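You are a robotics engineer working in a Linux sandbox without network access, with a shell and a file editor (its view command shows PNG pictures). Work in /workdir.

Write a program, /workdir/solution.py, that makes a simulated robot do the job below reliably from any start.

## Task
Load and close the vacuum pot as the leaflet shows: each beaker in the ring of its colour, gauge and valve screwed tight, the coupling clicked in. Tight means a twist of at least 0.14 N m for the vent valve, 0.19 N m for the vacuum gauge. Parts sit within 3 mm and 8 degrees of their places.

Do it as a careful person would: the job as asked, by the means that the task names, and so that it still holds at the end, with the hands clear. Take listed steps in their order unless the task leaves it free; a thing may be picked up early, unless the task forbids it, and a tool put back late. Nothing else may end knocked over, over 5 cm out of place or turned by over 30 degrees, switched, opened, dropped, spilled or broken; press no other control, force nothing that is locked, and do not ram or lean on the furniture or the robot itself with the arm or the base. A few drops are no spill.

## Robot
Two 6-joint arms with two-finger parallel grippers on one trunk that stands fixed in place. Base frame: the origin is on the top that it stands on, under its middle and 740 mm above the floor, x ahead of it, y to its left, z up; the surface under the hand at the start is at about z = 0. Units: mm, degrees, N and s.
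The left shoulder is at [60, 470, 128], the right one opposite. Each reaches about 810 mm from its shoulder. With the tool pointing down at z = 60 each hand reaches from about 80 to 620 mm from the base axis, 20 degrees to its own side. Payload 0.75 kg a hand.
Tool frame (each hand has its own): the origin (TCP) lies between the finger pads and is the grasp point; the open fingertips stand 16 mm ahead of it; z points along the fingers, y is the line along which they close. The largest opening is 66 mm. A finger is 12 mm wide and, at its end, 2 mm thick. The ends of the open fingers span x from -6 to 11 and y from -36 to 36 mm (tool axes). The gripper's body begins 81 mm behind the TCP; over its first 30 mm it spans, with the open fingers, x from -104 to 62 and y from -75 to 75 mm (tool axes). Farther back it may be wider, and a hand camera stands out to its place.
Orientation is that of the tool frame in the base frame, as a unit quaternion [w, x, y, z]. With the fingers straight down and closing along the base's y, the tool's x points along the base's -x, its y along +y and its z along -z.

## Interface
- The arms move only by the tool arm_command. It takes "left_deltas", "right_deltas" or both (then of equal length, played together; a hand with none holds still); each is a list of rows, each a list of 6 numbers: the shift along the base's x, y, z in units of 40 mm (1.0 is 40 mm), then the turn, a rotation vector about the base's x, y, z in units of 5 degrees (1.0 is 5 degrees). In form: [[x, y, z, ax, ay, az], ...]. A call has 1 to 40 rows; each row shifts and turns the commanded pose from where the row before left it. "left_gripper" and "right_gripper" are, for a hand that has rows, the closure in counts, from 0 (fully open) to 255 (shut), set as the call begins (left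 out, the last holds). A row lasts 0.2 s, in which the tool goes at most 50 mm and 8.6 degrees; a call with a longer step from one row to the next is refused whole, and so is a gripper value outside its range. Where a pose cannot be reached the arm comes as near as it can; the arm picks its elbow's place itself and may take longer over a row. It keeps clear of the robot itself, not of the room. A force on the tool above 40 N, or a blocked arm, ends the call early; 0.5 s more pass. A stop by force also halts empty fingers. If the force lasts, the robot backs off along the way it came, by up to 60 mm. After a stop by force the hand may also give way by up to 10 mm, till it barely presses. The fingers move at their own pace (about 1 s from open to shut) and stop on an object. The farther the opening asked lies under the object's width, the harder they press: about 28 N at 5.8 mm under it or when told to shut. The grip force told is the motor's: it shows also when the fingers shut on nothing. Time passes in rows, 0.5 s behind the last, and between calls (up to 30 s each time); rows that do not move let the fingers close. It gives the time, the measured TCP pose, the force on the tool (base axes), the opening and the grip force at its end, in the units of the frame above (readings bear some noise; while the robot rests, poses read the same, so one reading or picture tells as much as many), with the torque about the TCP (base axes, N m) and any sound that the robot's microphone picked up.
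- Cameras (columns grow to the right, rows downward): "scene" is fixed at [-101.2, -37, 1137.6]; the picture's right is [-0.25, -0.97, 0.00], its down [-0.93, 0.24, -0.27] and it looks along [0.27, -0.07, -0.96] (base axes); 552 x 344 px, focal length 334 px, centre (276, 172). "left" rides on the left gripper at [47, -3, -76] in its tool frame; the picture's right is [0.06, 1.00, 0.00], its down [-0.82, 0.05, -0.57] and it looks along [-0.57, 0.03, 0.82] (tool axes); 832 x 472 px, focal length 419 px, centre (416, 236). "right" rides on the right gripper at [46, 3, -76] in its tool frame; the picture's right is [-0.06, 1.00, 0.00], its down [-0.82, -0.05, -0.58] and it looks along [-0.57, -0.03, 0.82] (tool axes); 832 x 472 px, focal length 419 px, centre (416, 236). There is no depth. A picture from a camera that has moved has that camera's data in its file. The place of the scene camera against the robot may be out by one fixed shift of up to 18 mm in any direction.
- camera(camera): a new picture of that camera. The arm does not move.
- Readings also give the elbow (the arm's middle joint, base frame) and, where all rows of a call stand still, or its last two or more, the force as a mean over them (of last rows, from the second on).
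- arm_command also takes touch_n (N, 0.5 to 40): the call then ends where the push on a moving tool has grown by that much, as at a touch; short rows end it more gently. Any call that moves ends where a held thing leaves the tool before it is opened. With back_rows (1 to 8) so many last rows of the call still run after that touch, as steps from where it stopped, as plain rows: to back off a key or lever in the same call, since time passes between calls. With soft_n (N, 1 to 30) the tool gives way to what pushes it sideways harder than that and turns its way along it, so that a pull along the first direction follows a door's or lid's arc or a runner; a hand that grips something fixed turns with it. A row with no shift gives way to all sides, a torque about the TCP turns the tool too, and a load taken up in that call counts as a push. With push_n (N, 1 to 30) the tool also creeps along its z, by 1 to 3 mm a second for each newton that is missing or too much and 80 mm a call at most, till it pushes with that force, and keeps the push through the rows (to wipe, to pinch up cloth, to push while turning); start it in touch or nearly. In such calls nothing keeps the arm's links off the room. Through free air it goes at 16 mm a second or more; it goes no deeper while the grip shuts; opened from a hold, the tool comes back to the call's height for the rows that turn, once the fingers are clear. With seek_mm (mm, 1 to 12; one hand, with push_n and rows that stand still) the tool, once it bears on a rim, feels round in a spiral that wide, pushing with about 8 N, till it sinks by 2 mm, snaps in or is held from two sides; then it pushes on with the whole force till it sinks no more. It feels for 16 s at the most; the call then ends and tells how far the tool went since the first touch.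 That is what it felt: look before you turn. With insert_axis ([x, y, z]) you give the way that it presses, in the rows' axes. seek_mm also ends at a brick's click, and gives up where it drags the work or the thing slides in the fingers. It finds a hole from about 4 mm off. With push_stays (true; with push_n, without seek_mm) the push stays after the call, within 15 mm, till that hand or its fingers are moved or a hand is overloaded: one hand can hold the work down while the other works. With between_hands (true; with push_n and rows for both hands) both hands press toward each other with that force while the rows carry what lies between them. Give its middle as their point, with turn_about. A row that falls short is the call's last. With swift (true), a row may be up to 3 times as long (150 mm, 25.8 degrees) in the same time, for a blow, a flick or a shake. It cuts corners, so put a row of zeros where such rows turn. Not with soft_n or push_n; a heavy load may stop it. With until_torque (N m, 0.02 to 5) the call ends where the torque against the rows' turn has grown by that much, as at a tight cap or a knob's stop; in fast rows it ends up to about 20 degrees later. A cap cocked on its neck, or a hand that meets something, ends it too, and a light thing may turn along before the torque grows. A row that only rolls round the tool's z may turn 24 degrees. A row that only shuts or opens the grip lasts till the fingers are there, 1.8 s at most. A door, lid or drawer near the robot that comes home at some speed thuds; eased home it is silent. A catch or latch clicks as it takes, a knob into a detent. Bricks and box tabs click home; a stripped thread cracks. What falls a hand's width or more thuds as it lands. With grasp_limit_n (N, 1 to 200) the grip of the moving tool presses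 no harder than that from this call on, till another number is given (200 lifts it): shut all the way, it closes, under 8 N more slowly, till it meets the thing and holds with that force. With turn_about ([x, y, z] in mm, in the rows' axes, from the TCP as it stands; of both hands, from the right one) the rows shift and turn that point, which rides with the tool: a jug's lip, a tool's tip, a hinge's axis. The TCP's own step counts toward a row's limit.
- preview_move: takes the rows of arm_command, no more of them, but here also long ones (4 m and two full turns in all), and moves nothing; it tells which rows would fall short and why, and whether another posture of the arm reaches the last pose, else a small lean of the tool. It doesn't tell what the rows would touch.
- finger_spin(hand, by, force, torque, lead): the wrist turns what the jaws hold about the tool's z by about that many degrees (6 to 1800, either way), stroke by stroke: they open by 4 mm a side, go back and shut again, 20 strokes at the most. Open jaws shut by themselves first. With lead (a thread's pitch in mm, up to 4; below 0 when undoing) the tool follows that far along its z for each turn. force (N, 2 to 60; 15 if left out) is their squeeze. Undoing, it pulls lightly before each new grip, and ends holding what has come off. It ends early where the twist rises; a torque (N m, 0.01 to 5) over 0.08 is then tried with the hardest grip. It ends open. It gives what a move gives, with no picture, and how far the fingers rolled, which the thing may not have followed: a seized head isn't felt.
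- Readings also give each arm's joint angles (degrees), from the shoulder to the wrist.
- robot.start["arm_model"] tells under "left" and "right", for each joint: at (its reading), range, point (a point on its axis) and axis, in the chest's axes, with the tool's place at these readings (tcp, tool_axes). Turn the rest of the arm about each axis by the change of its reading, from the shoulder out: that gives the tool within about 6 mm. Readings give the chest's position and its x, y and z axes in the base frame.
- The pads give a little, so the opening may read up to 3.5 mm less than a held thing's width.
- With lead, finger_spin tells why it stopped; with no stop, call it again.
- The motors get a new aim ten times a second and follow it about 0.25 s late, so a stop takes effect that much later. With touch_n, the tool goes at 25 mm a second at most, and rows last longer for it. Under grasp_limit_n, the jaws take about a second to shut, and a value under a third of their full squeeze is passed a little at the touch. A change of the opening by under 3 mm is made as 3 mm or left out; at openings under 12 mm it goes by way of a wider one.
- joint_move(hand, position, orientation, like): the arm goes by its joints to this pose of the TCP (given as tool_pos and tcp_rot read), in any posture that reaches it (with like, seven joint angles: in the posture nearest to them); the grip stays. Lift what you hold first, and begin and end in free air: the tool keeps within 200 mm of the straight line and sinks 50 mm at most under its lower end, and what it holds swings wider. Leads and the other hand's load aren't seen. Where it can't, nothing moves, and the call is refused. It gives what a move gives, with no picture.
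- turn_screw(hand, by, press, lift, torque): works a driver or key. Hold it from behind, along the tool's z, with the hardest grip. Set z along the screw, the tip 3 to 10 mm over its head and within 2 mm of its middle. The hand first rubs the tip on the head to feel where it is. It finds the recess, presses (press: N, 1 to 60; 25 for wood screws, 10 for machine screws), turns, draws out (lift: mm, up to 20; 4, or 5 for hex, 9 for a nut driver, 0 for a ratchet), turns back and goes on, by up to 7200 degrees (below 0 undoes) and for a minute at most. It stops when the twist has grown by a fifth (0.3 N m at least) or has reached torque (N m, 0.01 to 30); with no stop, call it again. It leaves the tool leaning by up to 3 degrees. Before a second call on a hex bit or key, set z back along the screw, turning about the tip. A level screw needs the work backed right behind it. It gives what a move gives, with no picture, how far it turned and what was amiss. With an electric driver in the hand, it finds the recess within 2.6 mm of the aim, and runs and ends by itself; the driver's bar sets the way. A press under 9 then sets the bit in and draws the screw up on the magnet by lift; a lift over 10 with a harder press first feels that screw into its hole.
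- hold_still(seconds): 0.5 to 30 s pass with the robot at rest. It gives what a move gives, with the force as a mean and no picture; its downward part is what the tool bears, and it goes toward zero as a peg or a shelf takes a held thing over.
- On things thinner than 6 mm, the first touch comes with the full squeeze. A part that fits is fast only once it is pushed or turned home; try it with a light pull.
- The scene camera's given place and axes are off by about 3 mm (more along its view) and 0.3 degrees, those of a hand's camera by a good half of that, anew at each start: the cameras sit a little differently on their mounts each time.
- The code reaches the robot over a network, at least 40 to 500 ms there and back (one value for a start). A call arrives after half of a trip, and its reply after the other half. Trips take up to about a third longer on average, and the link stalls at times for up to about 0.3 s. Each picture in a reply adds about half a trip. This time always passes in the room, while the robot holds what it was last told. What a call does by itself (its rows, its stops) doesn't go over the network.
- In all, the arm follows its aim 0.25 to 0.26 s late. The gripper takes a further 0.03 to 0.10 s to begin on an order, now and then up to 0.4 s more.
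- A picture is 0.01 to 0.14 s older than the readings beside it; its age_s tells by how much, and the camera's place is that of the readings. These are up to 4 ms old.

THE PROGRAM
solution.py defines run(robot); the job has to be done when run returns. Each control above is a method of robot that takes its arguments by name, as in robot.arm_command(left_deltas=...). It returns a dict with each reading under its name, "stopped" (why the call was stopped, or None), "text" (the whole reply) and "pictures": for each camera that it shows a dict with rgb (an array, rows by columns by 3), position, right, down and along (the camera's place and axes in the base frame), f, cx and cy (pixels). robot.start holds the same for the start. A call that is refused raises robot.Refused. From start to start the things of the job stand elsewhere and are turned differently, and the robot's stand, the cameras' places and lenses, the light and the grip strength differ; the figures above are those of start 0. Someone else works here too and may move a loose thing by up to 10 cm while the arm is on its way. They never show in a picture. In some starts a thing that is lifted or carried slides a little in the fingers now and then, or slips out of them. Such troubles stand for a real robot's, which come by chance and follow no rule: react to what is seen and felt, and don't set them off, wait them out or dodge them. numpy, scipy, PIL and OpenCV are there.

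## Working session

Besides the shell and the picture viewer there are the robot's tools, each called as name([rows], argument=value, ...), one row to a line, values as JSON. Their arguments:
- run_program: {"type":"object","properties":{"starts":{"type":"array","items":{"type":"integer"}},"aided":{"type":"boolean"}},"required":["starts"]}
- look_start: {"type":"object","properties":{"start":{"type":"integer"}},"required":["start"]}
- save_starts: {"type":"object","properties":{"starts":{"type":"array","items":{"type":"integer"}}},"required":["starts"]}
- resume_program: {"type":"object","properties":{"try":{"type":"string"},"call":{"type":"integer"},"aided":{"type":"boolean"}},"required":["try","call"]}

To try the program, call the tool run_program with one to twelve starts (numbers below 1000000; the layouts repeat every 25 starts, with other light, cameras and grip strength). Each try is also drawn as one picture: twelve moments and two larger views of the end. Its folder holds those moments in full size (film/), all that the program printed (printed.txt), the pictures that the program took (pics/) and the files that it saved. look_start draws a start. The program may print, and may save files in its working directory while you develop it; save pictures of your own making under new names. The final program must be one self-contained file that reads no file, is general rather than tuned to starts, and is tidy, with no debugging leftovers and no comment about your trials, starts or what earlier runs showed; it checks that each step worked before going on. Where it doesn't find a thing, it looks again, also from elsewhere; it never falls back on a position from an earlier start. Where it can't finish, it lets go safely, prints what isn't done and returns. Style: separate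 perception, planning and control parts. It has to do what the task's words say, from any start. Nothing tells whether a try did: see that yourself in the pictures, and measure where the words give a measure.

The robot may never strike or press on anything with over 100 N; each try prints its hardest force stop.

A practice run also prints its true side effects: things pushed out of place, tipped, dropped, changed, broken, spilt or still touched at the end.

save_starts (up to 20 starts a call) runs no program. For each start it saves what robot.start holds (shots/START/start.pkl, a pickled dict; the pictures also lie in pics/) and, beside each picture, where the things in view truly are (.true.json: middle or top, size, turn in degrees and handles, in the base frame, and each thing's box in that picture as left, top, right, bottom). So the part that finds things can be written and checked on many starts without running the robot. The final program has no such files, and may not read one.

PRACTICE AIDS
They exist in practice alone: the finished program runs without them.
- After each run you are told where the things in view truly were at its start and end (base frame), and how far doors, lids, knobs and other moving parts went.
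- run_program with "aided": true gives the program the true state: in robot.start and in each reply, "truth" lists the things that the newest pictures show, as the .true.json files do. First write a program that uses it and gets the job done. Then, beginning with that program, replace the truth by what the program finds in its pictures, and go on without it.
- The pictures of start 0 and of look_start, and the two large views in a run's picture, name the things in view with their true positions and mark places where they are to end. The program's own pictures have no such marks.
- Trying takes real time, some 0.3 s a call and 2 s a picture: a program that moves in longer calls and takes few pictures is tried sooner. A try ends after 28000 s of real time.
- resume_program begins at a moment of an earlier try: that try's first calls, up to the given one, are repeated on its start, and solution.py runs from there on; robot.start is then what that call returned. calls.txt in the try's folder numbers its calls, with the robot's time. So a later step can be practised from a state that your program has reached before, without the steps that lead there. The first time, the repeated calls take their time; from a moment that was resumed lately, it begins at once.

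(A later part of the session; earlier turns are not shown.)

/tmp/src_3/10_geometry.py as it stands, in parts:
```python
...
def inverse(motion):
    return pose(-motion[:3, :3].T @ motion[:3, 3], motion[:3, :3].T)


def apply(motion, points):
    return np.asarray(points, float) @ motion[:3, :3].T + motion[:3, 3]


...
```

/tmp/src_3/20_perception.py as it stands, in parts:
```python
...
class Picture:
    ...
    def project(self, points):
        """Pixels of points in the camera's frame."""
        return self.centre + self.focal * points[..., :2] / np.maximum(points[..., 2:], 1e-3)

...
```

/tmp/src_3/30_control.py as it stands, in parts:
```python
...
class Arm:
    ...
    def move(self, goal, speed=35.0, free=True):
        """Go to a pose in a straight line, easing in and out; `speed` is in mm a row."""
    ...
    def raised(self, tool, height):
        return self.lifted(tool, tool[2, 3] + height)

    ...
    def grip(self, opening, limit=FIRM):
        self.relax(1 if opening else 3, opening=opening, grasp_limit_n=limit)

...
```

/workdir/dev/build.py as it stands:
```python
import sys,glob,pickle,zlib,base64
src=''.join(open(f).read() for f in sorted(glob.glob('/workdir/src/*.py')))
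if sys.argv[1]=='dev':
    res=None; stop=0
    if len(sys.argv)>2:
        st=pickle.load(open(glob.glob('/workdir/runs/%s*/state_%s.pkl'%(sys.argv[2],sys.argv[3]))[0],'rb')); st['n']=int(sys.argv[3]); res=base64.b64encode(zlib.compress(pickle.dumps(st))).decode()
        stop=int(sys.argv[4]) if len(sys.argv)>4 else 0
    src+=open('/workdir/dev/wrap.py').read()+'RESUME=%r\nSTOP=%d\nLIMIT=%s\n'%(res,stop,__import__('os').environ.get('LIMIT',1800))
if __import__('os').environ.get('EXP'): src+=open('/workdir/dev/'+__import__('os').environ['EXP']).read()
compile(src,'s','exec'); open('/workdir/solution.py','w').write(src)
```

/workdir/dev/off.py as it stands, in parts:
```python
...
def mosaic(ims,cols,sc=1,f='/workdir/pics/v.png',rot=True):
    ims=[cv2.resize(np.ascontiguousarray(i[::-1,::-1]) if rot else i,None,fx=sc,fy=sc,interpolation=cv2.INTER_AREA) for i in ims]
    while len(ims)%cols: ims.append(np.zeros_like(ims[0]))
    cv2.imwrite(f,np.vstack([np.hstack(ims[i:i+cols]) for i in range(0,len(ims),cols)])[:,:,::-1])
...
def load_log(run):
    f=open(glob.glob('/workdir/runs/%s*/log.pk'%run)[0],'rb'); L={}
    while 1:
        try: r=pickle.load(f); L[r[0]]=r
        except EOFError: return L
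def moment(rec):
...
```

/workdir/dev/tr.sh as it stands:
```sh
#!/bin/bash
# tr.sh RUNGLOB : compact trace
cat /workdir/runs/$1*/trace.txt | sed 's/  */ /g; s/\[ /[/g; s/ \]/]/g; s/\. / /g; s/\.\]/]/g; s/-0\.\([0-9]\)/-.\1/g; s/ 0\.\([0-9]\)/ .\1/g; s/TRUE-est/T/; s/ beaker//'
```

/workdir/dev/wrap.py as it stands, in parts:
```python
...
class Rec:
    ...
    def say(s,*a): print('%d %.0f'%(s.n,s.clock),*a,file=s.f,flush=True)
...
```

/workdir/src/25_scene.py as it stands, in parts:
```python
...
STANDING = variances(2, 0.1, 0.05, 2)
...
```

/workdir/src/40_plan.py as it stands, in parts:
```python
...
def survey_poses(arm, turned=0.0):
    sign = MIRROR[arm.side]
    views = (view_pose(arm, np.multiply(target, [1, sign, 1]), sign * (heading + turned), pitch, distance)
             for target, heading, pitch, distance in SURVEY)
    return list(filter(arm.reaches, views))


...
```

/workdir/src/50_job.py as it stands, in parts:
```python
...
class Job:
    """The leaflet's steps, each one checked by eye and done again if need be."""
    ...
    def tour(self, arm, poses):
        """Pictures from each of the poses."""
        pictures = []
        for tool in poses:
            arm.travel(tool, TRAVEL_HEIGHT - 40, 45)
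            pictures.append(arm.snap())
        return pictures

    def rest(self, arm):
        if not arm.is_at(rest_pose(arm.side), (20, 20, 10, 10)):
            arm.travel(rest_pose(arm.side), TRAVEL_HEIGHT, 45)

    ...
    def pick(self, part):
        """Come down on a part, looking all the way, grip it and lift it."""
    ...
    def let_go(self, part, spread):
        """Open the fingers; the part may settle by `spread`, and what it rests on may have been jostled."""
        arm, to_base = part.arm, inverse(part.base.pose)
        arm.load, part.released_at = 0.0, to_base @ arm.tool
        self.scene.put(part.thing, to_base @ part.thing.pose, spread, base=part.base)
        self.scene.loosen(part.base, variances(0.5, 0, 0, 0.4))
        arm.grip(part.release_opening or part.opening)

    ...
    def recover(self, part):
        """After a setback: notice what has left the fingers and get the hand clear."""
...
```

```bash
cd /workdir && for x in "044_start120 336" "044_start120 441" "044_start120 967" "048_start123 708" "048_start125 260"; do set -- $x; echo "== $x"; dev/tr.sh $1 | awk -v n=$2 '$1>=n-8 && $1<=n+40' | grep -v "obs .* NONE" | cut -c1-135 | head -24; done
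```

```text
== 044_start120 336
328 507 settle r [292.7 -273.7 75.6] h90 f[6 6 2] tw-.04 w29.6 e [0.9 .4 1.7 -0 -.2 .2]
329 509 move r [293.8 -272.9 29.4] h90 f[1 1 6] tw0.03 w29.6 e [1.9 1.3 .4]
331 510 obs sealing ring r #331 sup .90 n80 s0 [205 -274.1 8] tilt .0 T [-5 -.9 0] y0 t0 z8
334 514 settle r [291.9 -274.3 29.4] h90 f[3 1 -1] tw-.10 w29.6 e [-.1 -.2 .4 -.3 .6 .1]
335 516 grip [0 200] r [292.3 -273.9 29.5] h90 f[1 0 1] tw-.08 w8.9
336 519 reply arm_command ['stopped in row 7 (right hand): the held thing left the tool; the commanded pose is now the measured one'] s
336 519 SETBACK the right arm was stopped: stopped in row 7 (right hand): the held thing left the tool; the commanded pose is now the m
336 519 RECOVER sealing ring real 377 
337 520 grip [20] r [293.4 -273.5 58.6] h90 f[2 0 -6] tw-.01 w20.0
339 523 back_off [12] r [296.3 -271.3 71.9] h90 f[-0 1 -7] tw0.00 w20.0
339 523 FIND sealing ring
340 524 move l [206.6 193.9 195.3] h-86 f[2 0 -9] tw0.11 w66.0 e [1.1 -.8 .3]
341 528 move l [229.8 330.5 250.4] h-30 f[-6 4 -10] tw0.00 w66.0 e [-.2 .5 .4]
342 529 grip [66] r [298 -270.3 74.3] h90 f[-5 -3 -5] tw-.03 w66.0
343 531 move r [301.2 -267.5 157.4] h91 f[-0 1 -8] tw0.00 w66.0 e [3.2 2.8 2.4]
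344 539 move r [159.4 -154.5 181.7] h-90 f[-2 -12 -5] tw0.04 w66.0 e [2.3 2.3 5.2]
347 543 move r [63.1 -178 161.5] h-40 f[1 2 5] tw0.00 w66.0 e [1.4 2.6 6.5]
348 545 move r [61.6 -179.7 131.4] h-40 f[0 3 6] tw0.00 w66.0 e [-.1 .9 5.4]
351 548 move r [61.6 -179.6 158.3] h-40 f[-0 -0 -8] tw0.09 w66.0 e [0.2 .7 3.3]
352 553 move r [109.9 -293.5 239.8] h60 f[3 8 2] tw-.03 w66.0 e [0.2 -0 2.2]
354 554 obs sealing ring r #346 sup .59 n335 s69 [209.2 -283.1 37] tilt .0 T [-6.2 1.1 -29] y0 t0 z8
354 554 obs sealing ring r #354 sup .94 n336 s54 [209.2 -283.1 37] tilt .0 T [-6.2 1.1 -29] y0 t0 z8
354 554 obs sealing ring r #346 sup .99 n338 s54 [209.2 -283.1 37] tilt .0 T [-6.2 1.1 -29] y0 t0 z8
354 554 obs sealing ring r #354 sup .95 n336 s53 [209.2 -283.1 37] tilt .0 T [-6.2 1.1 -29] y0 t0 z8
== 044_start120 441
433 664 grip [44] l [214.5 302.8 98.9] h-87 f[2 -1 -2] tw-.02 w44.0
434 665 settle l [213.2 300.8 98.8] h-88 f[-2 1 2] tw0.01 w44.0 e [-.1 -0 1.7 -0 0 -1]
435 668 move l [212.9 301.9 52.9] h-87 f[2 -1 7] tw-.04 w44.0 e [-.5 1.1 .8]
437 669 obs lid l #437 sup .78 n260 s1 [213.3 301.1 8.1] tilt .0 T [-1.3 -1.1 -.1] y-0 t0 z8
438 671 settle l [213.5 301.4 52.8] h-87 f[2 -2 -1] tw-.03 w44.0 e [0.2 .4 .7 -.1 -.2 -.4]
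439 672 grip [0 200] l [213.9 301.4 52.8] h-87 f[-0 -1 1] tw0.10 w21.9
440 675 move l [212.7 303.3 80.9] h-88 f[0 -0 -16] tw0.06 w21.9 e [-1.2 2 -2]
440 675 CHECKPOINT 440 set_down lid
440 675 SET_DOWN lid real 495 
440 675 LINE_UP lid real 495 (30.0, -72.16468099286479)
441 677 reply arm_command ['stopped in row 5 (left hand): the held thing left the tool; the commanded pose is now the measured one'] st
441 677 SETBACK the left arm was stopped: stopped in row 5 (left hand): the held thing left the tool; the commanded pose is now the mea
441 677 RECOVER lid real 497 
442 679 grip [44] l [213.4 303.9 145.9] h-88 f[4 -4 1] tw-.02 w43.6
444 681 back_off [12] l [211.5 304 159.9] h-88 f[5 -5 -0] tw-.05 w43.6
444 681 FIND lid
445 682 move r [204.3 -242.4 194.7] h85 f[2 0 -9] tw-.09 w65.5 e [0.3 1.1 -.3]
446 686 move r [229 -328.9 251.1] h30 f[-7 -6 -9] tw0.02 w65.5 e [-1 1.1 1.1]
447 688 grip [66] l [210.4 303.2 160.3] h-88 f[0 0 -3] tw-.01 w65.6
448 690 move l [105.8 298.8 243.1] h-60 f[-2 10 -8] tw-.01 w65.6 e [-.9 1.6 1.4]
451 696 move l [207.5 335.8 180.9] h-135 f[6 -8 6] tw0.03 w65.6 e [2.1 -.9 2]
454 701 move l [226.9 247.9 217.7] h170 f[-4 10 -7] tw0.00 w65.6 e [1 -2.2 1]
456 702 obs lid l #450 sup .84 n435 s2 [210.4 305.5 8.4] tilt .0 T [-1.4 -1.5 -.4] y-1 t0 z8
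456 702 obs lid l #453 sup .94 n359 s3 [210.5 305.5 8.1] tilt .0 T [-1.5 -1.5 -.1] y-1 t0 z8
== 044_start120 967
962 1380 sink [6.7 3] r [216 34.3 162.2] h-179 f[-4 -16 -4] tw0.03 w24.1
964 1381 obs vent valve H r #964 sup .87 n61 s0 [215.4 34.2 109.2] tilt .7 T [-3.2 -1.3 -1.2] y0 t0 z108
964 1381 CHECKPOINT 964 screw_in vent valve
964 1381 SCREW_IN vent valve real 1276 
965 1383 grip [0 11] r [216 34.4 162.2] h-179 f[-0 -4 -4] tw0.04 w24.6
966 1385 press [4] r [216 33.8 162] h-179 f[8 26 10] tw0.04 w24.6
967 1389 reply arm_command ['stopped in row 12 (right hand): the held thing left the tool; the commanded pose is now the measured one']
967 1389 SETBACK the right arm was stopped: stopped in row 12 (right hand): the held thing left the tool; the commanded pose is now the
967 1389 RECOVER vent valve real 1290 
968 1390 grip [36] r [212.4 33 168.8] h-61 f[-0 -1 -4] tw-.01 w36.0
968 1390 FIND vent valve
969 1392 move r [209.4 32.3 205.1] h-60 f[-8 -27 -11] tw0.03 w36.0 e [-3 -.7 10.1]
970 1396 move r [228.9 -331.5 257.1] h30 f[8 8 5] tw-.01 w36.0 e [-1.1 -1.5 7.1]
971 1398 grip [66] l [225.4 327.7 250.5] h-30 f[-6 7 -9] tw-.03 w65.9
972 1401 move l [37.7 248.5 227.2] h0 f[0 9 -8] tw0.03 w65.9 e [-2.1 -2.5 1.4]
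975 1407 move l [150.5 104.5 221] h-70 f[-5 14 -8] tw0.05 w65.9 e [-.4 -.4 1.4]
978 1411 move l [231.4 103.8 186.3] h-120 f[-0 -2 6] tw0.02 w65.9 e [0.5 -.3 1.3]
980 1412 obs vent valve l #977 sup .87 n93 s7 [215.8 33.7 106.6] tilt .0 T [-2.8 -.7 .4] y0 t0 z107
980 1412 obs vent valve l #980 sup .82 n93 s0 [215.6 34.1 107.2] tilt .0 T [-2.6 -1.1 -.2] y0 t0 z107
980 1412 FOUND vent valve [215.6 34.1 107.2] T [-2.6 -1.1 -.2] y0 t0 z107
981 1415 move l [230.8 103.7 194] h-120 f[-3 4 -8] tw0.03 w65.9 e [0.4 -.7 -1]
982 1419 move l [229 328.6 249.7] h-30 f[7 -7 5] tw0.03 w65.9 e [-1 -1.4 -.3]
982 1419 PICK vent valve real 1319 
983 1421 grip [66] r [226 -334.8 264.6] h31 f[-7 -4 -9] tw-.03 w66.0
== 048_start123 708
701 718 obs vacuum gauge r #701 sup .93 n174 s2 [39.2 -266.9 15.1] tilt .0 T [-4.2 1.9 -.1] y0 t0 z15
702 719 grip [66] r [38.8 -266.6 97.4] h96 f[1 1 -1] tw-.01 w65.6
702 719 settle r [38.8 -266.6 97.4] h96 f[1 1 -1] tw-.01 w65.6 e [-.3 .3 .3 -.2 .1 -.1]
703 721 move r [39.8 -266.7 52.6] h96 f[-2 1 6] tw-.04 w65.6 e [0.6 .1 .5]
705 722 obs vacuum gauge r #705 sup .93 n174 s0 [39.1 -266.8 15.1] tilt .0 T [-4.1 1.8 -.1] y0 t0 z15
705 722 settle r [39.8 -267 52] h96 f[1 -3 -2] tw-.01 w65.6 e [0.7 -.1 -0 -.3 .1 -.2]
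706 724 grip [0 200] r [39.7 -266.7 52.3] h96 f[0 -2 0] tw0.00 w44.5
707 726 move r [39.5 -266.9 81.1] h96 f[0 0 -10] tw-.06 w44.5 e [-.2 -.2 -1.3]
707 726 CHECKPOINT 707 enter vacuum gauge
707 726 ENTER vacuum gauge real 846 
707 726 LINE_UP vacuum gauge real 846 ((10.0, 7.0), array([0., 0., 0]))
708 728 reply arm_command ['stopped in row 7 (right hand): the held thing left the tool; the commanded pose is now the measured one'] s
708 728 SETBACK the right arm was stopped: stopped in row 7 (right hand): the held thing left the tool; the commanded pose is now the m
709 729 RECOVER vacuum gauge real 848 
711 731 grip [57] r [39 -267.2 172.5] h96 f[1 0 -3] tw0.03 w57.3
711 731 FIND vacuum gauge
712 732 grip [66] r [39.1 -267.2 172.5] h96 f[-0 0 -1] tw-.01 w65.9
713 739 move r [58.2 -177.4 155.4] h-40 f[3 -12 -5] tw0.10 w65.9 e [-.8 -1 .4]
714 740 move r [59.8 -174.8 130.7] h-40 f[-1 2 6] tw-.05 w65.9 e [0.8 1.5 .2]
717 742 move r [59.1 -174.6 153.6] h-40 f[2 -1 -9] tw0.09 w65.9 e [-.2 .1 -1.4]
718 745 move r [41.6 -249.8 229.8] h0 f[0 10 4] tw-.13 w65.9 e [-.7 .5 1.3]
721 749 move r [107.1 -294.3 244] h60 f[-4 -9 -7] tw-.03 w65.9 e [-.4 -.2 .1]
723 750 obs vacuum gauge r #720 sup .60 n181 s67 [130.2 -277 15] tilt .0 T [-.2 5 -7] y0 t180 z8
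723 750 obs vacuum gauge r #720 sup .60 n181 s62 [130.2 -277 15] tilt .0 T [-.2 5 -7] y0 t180 z8
== 048_start125 260
253 369 settle r [172.8 -311.4 99.3] h54 f[-2 -0 -2] tw-.05 w54.0 e [0.2 -.1 -1.7 .2 -.2 -.6]
254 371 move r [170.9 -313 55.2] h55 f[-1 -0 6] tw0.02 w54.0 e [-1.7 -1.7 -.8]
256 372 obs white r #256 sup .83 n223 s1 [172.4 -311.2 8] tilt .0 T [-8.4 .2 -0] y0 t0 z8
257 374 settle r [172.6 -311.6 55.1] h55 f[6 6 -2] tw-.03 w54.0 e [0.2 -.4 -.9 .6 -.3 .4]
258 376 grip [0 15] r [173.1 -311.9 55.1] h55 f[3 2 -0] tw0.00 w37.0
259 378 move r [172.2 -312.7 85.4] h55 f[-1 -0 -8] tw-.02 w36.7 e [-.9 -.8 .3]
259 378 CHECKPOINT 259 enter white
259 378 ENTER white real 374 
259 378 LINE_UP white real 374 ((72.0,), array([0., 0., 0]))
260 380 reply arm_command ['stopped in row 5 (right hand): the held thing left the tool; the commanded pose is now the measured one'] s
260 380 SETBACK the right arm was stopped: stopped in row 5 (right hand): the held thing left the tool; the commanded pose is now the m
261 381 RECOVER white real 376 
263 384 grip [48] r [172.7 -312.4 143.9] h55 f[-0 -4 -0] tw0.02 w48.2
265 386 back_off [12] r [171.9 -313.2 154.6] h55 f[4 4 -1] tw0.04 w48.2
265 386 FIND white
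266 388 grip [66] r [171.7 -312.9 154.7] h55 f[-3 -2 -4] tw-.04 w66.1
267 390 move r [106.7 -293.5 242.3] h60 f[-1 -8 -7] tw-.04 w66.1 e [-.4 .9 1.8]
270 396 move r [204.9 -337.4 178.2] h135 f[5 6 5] tw-.02 w66.1 e [2 -2 -.4]
273 401 move r [224.6 -250.8 215.2] h-170 f[-4 -7 -5] tw-.03 w66.1 e [1.1 .6 -.9]
275 402 obs white r #269 sup .70 n224 s0 [172.9 -312.9 8.6] tilt .0 T [-7.9 .9 -.6] y0 t0 z8
275 402 obs white r #272 sup .86 n225 s2 [173.1 -313 7.8] tilt .0 T [-8.1 1 .2] y0 t0 z8
275 402 obs white r #275 sup .81 n226 s0 [173.1 -313 7.9] tilt .0 T [-8.1 1 .1] y0 t0 z8
275 402 FOUND white [173.1 -313 7.9] T [-8.1 1 .1] y0 t0 z8
275 402 PICK white real 393 
```

```bash
cd /workdir && grep -H "CHECKPOINT.*fit \(vacuum\|vent\|hose\)" runs/051_*/trace.txt | cut -c6-80; cat > dev/x_drop.py <<'E'

def experiment(job,R,heights):
    arm=job.arms['right']; job.rest(job.arms['left'])
    for part,h in zip(job.parts[-3:],heights):
        part.arm=arm
        for _ in range(3):
            try: job.pick(part); break
            except Setback: job.recover(part)
        with contextlib.suppress(Setback): arm.move(arm.raised(arm.tool,h),25)
        job.let_go(part,STANDING); part.thing.known=False; arm.grip(66)
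    job.tour(arm,survey_poses(arm))
    for p in job.parts[-3:]:
        pass
    R.say('DONE')
def _run(self): experiment(self,self.arms['right'].robot,HEIGHTS)
Job.run=_run
HEIGHTS=(50,30,40)
E
EXP=x_drop.py python dev/build.py dev 051_start126 $(grep "CHECKPOINT.*fit vacuum" runs/051_start126/trace.txt | cut -d' ' -f1)
```

```text
051_start126/trace.txt:619 695 CHECKPOINT 619 fit vacuum gauge
051_start126/trace.txt:813 907 CHECKPOINT 813 fit vent valve
051_start126/trace.txt:966 1082 CHECKPOINT 966 fit hose coupling
051_start127/trace.txt:654 715 CHECKPOINT 654 fit vacuum gauge
051_start127/trace.txt:819 902 CHECKPOINT 819 fit vent valve
051_start127/trace.txt:978 1076 CHECKPOINT 978 fit hose coupling
051_start128/trace.txt:577 873 CHECKPOINT 577 fit vacuum gauge
051_start128/trace.txt:701 1069 CHECKPOINT 701 fit vent valve
051_start128/trace.txt:866 1312 CHECKPOINT 866 fit hose coupling
051_start129/trace.txt:623 780 CHECKPOINT 623 fit vacuum gauge
051_start129/trace.txt:787 990 CHECKPOINT 787 fit vent valve
051_start129/trace.txt:922 1166 CHECKPOINT 922 fit hose coupling
051_start130/trace.txt:608 729 CHECKPOINT 608 fit vacuum gauge
051_start130/trace.txt:783 940 CHECKPOINT 783 fit vent valve
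051_start130/trace.txt:923 1117 CHECKPOINT 923 fit hose coupling
```

resume_program(try="runs/051_start126", call=619, aided=true)

```text
start 126: the program ran to its end; ended at 819 s after 96 calls; force stops 0; side effects: none; picture: runs/052_start126/film.png
truly, at the start (base frame, mm): vacuum pot middle [185.0, -24.0, 37.0], turned -87.0 degrees; beaker carrier middle [80.0, 187.0, 37.0], turned -90.0 degrees; red resin beaker middle [236.0, -311.0, 34.0], turned -90.0 degrees; red resin beaker middle [236.0, -239.0, 34.0], turned -90.0 degrees; grey resin beaker middle [164.0, -239.0, 34.0], turned -90.0 degrees; white resin beaker middle [164.0, -311.0, 34.0], turned -90.0 degrees; sealing ring middle [200.0, -275.0, 14.0], turned -90.0 degrees; acrylic lid middle [219.0, 304.0, 30.0], turned -90.0 degrees; vacuum gauge middle [35.0, -265.0, 36.0], turned -90.0 degrees; vent valve middle [35.0, -190.0, 36.0], turned -90.0 degrees; hose coupling middle [35.0, -340.0, 37.0], turned -90.0 degrees; vacuum pot leaflet middle [443.0, -22.0, 133.0], turned -88.0 degrees; vacuum lid board middle [158.0, 255.0, 4.0], turned -90.0 degrees; beaker board middle [150.0, -275.0, 13.0], turned -90.0 degrees
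truly, at the end (base frame, mm): vacuum pot middle [185.0, -24.0, 37.0], turned -87.0 degrees; beaker carrier middle [185.0, -24.0, 37.0], turned -87.0 degrees; red resin beaker middle [156.0, -55.0, 38.0], turned -82.0 degrees; red resin beaker middle [214.0, 8.0, 38.0], turned -94.0 degrees; grey resin beaker middle [217.0, -52.0, 38.0], turned -11.0 degrees; white resin beaker middle [154.0, 6.0, 38.0], turned -7.0 degrees; sealing ring middle [186.0, -25.0, 75.0], turned -86.0 degrees; acrylic lid middle [185.0, -23.0, 90.0], turned -87.0 degrees; vacuum gauge middle [95.0, -266.0, 29.0], turned -87.0 degrees; vent valve middle [35.0, -191.0, 36.0], turned -93.0 degrees; hose coupling middle [120.0, -299.0, 17.0], turned -63.0 degrees; beaker board middle [150.0, -276.0, 13.0], turned -90.0 degrees; vacuum lid board middle [158.0, 255.0, 4.0], turned -90.0 degrees; vacuum pot leaflet middle [443.0, -22.0, 133.0], turned -88.0 degrees
The vacuum pot is loaded and closed.
```

```bash
cd /workdir; export OMP_NUM_THREADS=1; cat > /tmp/t.py <<'E'
exec(open('/workdir/dev/off.py').read())
L=load_log('052_start126'); ks=sorted(L)[-8:]
for t in L[ks[2]][3]:
    if t['name'] in ('vacuum gauge','vent valve','hose coupling','beaker board'): print(t)
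mosaic([cv2.imdecode(L[k][2]['rgb'],1) for k in (ks[0],ks[1],ks[2],ks[6])],2,0.9)
E
python /tmp/t.py
```

```text
{'name': 'vacuum gauge', 'centre': [95.0, -266.0, 29.0], 'size': [46.0, 46.0, 42.0], 'yaw': -87.0, 'tilt': 180, 'foot_top_z': [8.0, 50.0]}
{'name': 'vent valve', 'centre': [35.0, -191.0, 36.0], 'size': [26.0, 26.0, 42.0], 'yaw': -93.0, 'tilt': 0, 'foot_top_z': [15.0, 57.0]}
{'name': 'hose coupling', 'centre': [120.0, -299.0, 17.0], 'size': [18.0, 18.0, 52.0], 'yaw': -63.0, 'tilt': 90, 'foot_top_z': [4.0, 30.0]}
{'name': 'beaker board', 'centre': [150.0, -276.0, 13.0], 'size': [260.0, 320.0, 25.0], 'yaw': -90.0, 'tilt': 0, 'foot_top_z': [0.0, 25.0]}
```

View /workdir/pics/v.png

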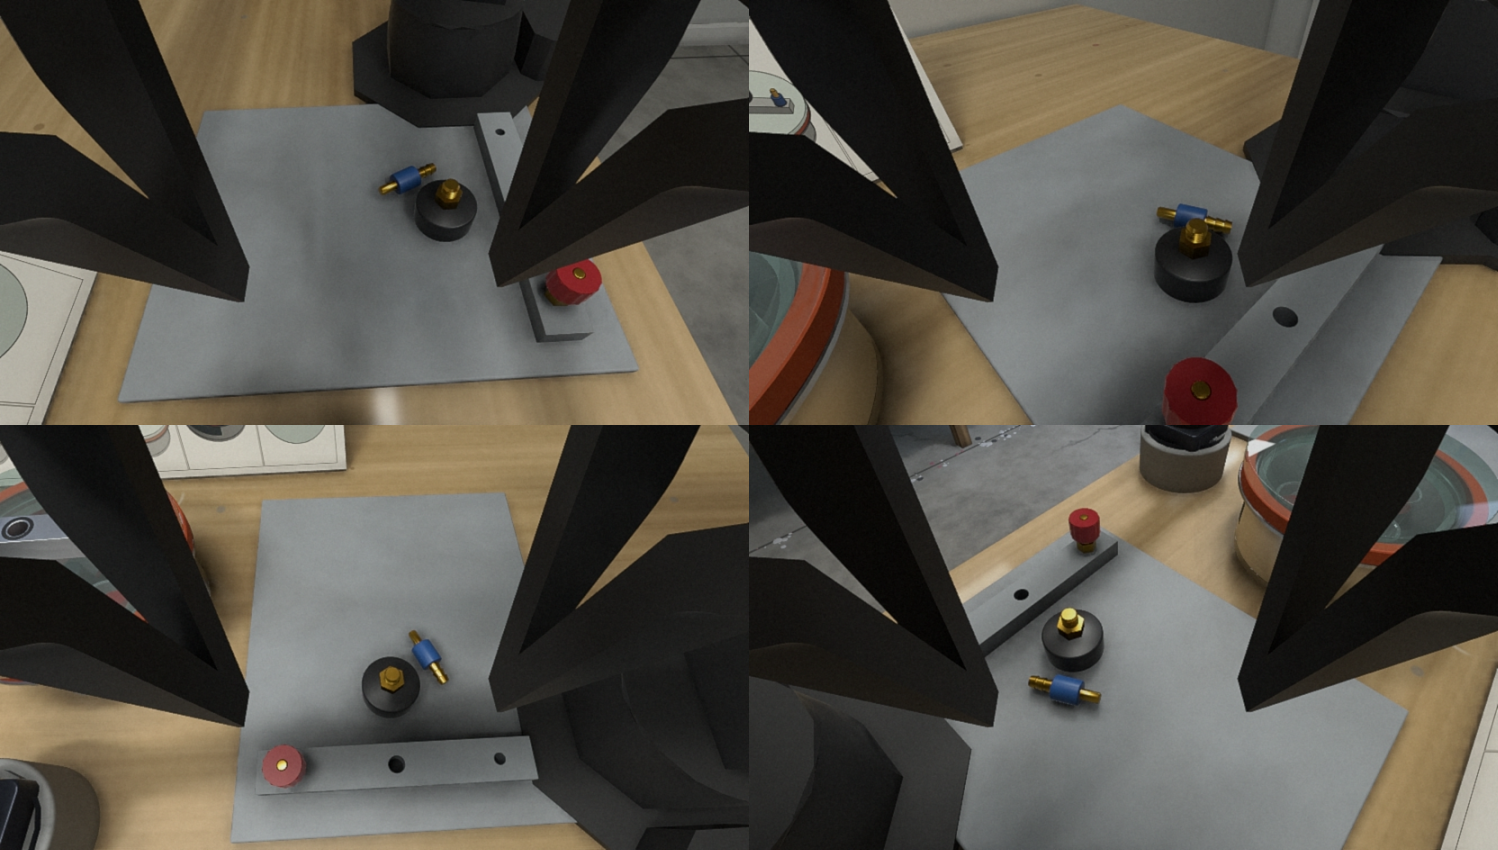

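```bash
cd /workdir && sed -i 's/^HEIGHTS=.*/HEIGHTS=(85,75,80)/' dev/x_drop.py && EXP=x_drop.py python dev/build.py dev 051_start126 619
```

```text
(no output)
```

resume_program(try="runs/051_start126", call=619, aided=true)

```text
start 126: the program ran to its end; ended at 819 s after 95 calls; force stops 0; side effects: vp coupling on the floor; picture: runs/053_start126/film.png
truly, at the start (base frame, mm): vacuum pot middle [185.0, -24.0, 37.0], turned -87.0 degrees; beaker carrier middle [80.0, 187.0, 37.0], turned -90.0 degrees; red resin beaker middle [236.0, -311.0, 34.0], turned -90.0 degrees; red resin beaker middle [236.0, -239.0, 34.0], turned -90.0 degrees; grey resin beaker middle [164.0, -239.0, 34.0], turned -90.0 degrees; white resin beaker middle [164.0, -311.0, 34.0], turned -90.0 degrees; sealing ring middle [200.0, -275.0, 14.0], turned -90.0 degrees; acrylic lid middle [219.0, 304.0, 30.0], turned -90.0 degrees; vacuum gauge middle [35.0, -265.0, 36.0], turned -90.0 degrees; vent valve middle [35.0, -190.0, 36.0], turned -90.0 degrees; hose coupling middle [35.0, -340.0, 37.0], turned -90.0 degrees; vacuum pot leaflet middle [443.0, -22.0, 133.0], turned -88.0 degrees; vacuum lid board middle [158.0, 255.0, 4.0], turned -90.0 degrees; beaker board middle [150.0, -275.0, 13.0], turned -90.0 degrees
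truly, at the end (base frame, mm): vacuum pot middle [185.0, -24.0, 37.0], turned -87.0 degrees; beaker carrier middle [185.0, -24.0, 37.0], turned -87.0 degrees; red resin beaker middle [156.0, -55.0, 38.0], turned -82.0 degrees; red resin beaker middle [214.0, 8.0, 38.0], turned -94.0 degrees; grey resin beaker middle [217.0, -52.0, 38.0], turned -11.0 degrees; white resin beaker middle [154.0, 6.0, 38.0], turned -7.0 degrees; sealing ring middle [186.0, -25.0, 75.0], turned -86.0 degrees; acrylic lid middle [185.0, -23.0, 90.0], turned -87.0 degrees; vacuum gauge middle [35.0, -267.0, 36.0], turned -93.0 degrees; vent valve middle [-48.0, -166.0, 13.0], turned -92.0 degrees; hose coupling middle [137.0, -280.0, -731.0], turned -80.0 degrees; beaker board middle [150.0, -276.0, 13.0], turned -90.0 degrees; vacuum lid board middle [158.0, 255.0, 4.0], turned -90.0 degrees; vacuum pot leaflet middle [443.0, -22.0, 133.0], turned -88.0 degrees
The vacuum pot is loaded and closed.
```

```bash
cd /workdir && sed -i 's/^HEIGHTS=.*/HEIGHTS=(20,50,15)/' dev/x_drop.py && EXP=x_drop.py python dev/build.py dev 051_start126 619
```

```text
(no output)
```

resume_program(try="runs/051_start126", call=619, aided=true)

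```text
start 126: the program ran to its end; ended at 819 s after 94 calls; force stops 0; side effects: vp coupling on the floor; picture: runs/054_start126/film.png
truly, at the start (base frame, mm): vacuum pot middle [185.0, -24.0, 37.0], turned -87.0 degrees; beaker carrier middle [80.0, 187.0, 37.0], turned -90.0 degrees; red resin beaker middle [236.0, -311.0, 34.0], turned -90.0 degrees; red resin beaker middle [236.0, -239.0, 34.0], turned -90.0 degrees; grey resin beaker middle [164.0, -239.0, 34.0], turned -90.0 degrees; white resin beaker middle [164.0, -311.0, 34.0], turned -90.0 degrees; sealing ring middle [200.0, -275.0, 14.0], turned -90.0 degrees; acrylic lid middle [219.0, 304.0, 30.0], turned -90.0 degrees; vacuum gauge middle [35.0, -265.0, 36.0], turned -90.0 degrees; vent valve middle [35.0, -190.0, 36.0], turned -90.0 degrees; hose coupling middle [35.0, -340.0, 37.0], turned -90.0 degrees; vacuum pot leaflet middle [443.0, -22.0, 133.0], turned -88.0 degrees; vacuum lid board middle [158.0, 255.0, 4.0], turned -90.0 degrees; beaker board middle [150.0, -275.0, 13.0], turned -90.0 degrees
truly, at the end (base frame, mm): vacuum pot middle [185.0, -24.0, 37.0], turned -87.0 degrees; beaker carrier middle [185.0, -24.0, 37.0], turned -87.0 degrees; red resin beaker middle [156.0, -55.0, 38.0], turned -82.0 degrees; red resin beaker middle [214.0, 8.0, 38.0], turned -94.0 degrees; grey resin beaker middle [217.0, -52.0, 38.0], turned -11.0 degrees; white resin beaker middle [154.0, 6.0, 38.0], turned -7.0 degrees; sealing ring middle [186.0, -25.0, 75.0], turned -86.0 degrees; acrylic lid middle [185.0, -23.0, 90.0], turned -87.0 degrees; vacuum gauge middle [35.0, -266.0, 36.0], turned -93.0 degrees; vent valve middle [33.0, -82.0, 11.0], turned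 -47.0 degrees; hose coupling middle [-294.0, -454.0, -731.0], turned -32.0 degrees; beaker board middle [150.0, -276.0, 13.0], turned -90.0 degrees; vacuum lid board middle [158.0, 255.0, 4.0], turned -90.0 degrees; vacuum pot leaflet middle [443.0, -22.0, 133.0], turned -88.0 degrees
The vacuum pot is loaded and closed.
```

```bash
cd /workdir && export OMP_NUM_THREADS=1; cat > /tmp/t.py <<'E'
exec(open('/workdir/dev/off.py').read())
ims=[]
for run,name in (('052','vacuum gauge'),('052','hose coupling'),('053','vent valve'),('054','vent valve')):
    L=load_log(run+'_'); row=[]
    for k in sorted(L)[-8:]:
        S,T,p=moment(L[k]); c=[t for t in S.truth if t['name']==name]
        if not c: continue
        P=apply(inverse(p.camera),np.array(c[0]['centre'])+[2,-1,0]); u=p.project(P); r=40*p.focal/P[2]; kk=140/r
        M=np.array([[kk,0,140-kk*u[0]],[0,kk,140-kk*u[1]]]); row.append((P[2],cv2.warpAffine(p.rgb,M,(280,280),flags=cv2.INTER_CUBIC))); last=c[0]
    print(run,last,len(row))
    row=[x[1] for x in sorted(row,key=lambda x:x[0])][:5]; ims+=row+[np.zeros((280,280,3),np.uint8)]*(5-len(row))
mosaic(ims,5)
E
python /tmp/t.py
```

```text
052 {'name': 'vacuum gauge', 'centre': [95.0, -266.0, 29.0], 'size': [46.0, 46.0, 42.0], 'yaw': -87.0, 'tilt': 180, 'foot_top_z': [8.0, 50.0]} 8
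052 {'name': 'hose coupling', 'centre': [120.0, -299.0, 17.0], 'size': [18.0, 18.0, 52.0], 'yaw': -63.0, 'tilt': 90, 'foot_top_z': [4.0, 30.0]} 8
053 {'name': 'vent valve', 'centre': [-48.0, -166.0, 13.0], 'size': [26.0, 26.0, 42.0], 'yaw': -92.0, 'tilt': 90, 'foot_top_z': [-5.0, 31.0]} 8
054 {'name': 'vent valve', 'centre': [33.0, -82.0, 11.0], 'size': [26.0, 26.0, 42.0], 'yaw': -47.0, 'tilt': 71, 'foot_top_z': [-11.0, 34.0]} 8
```

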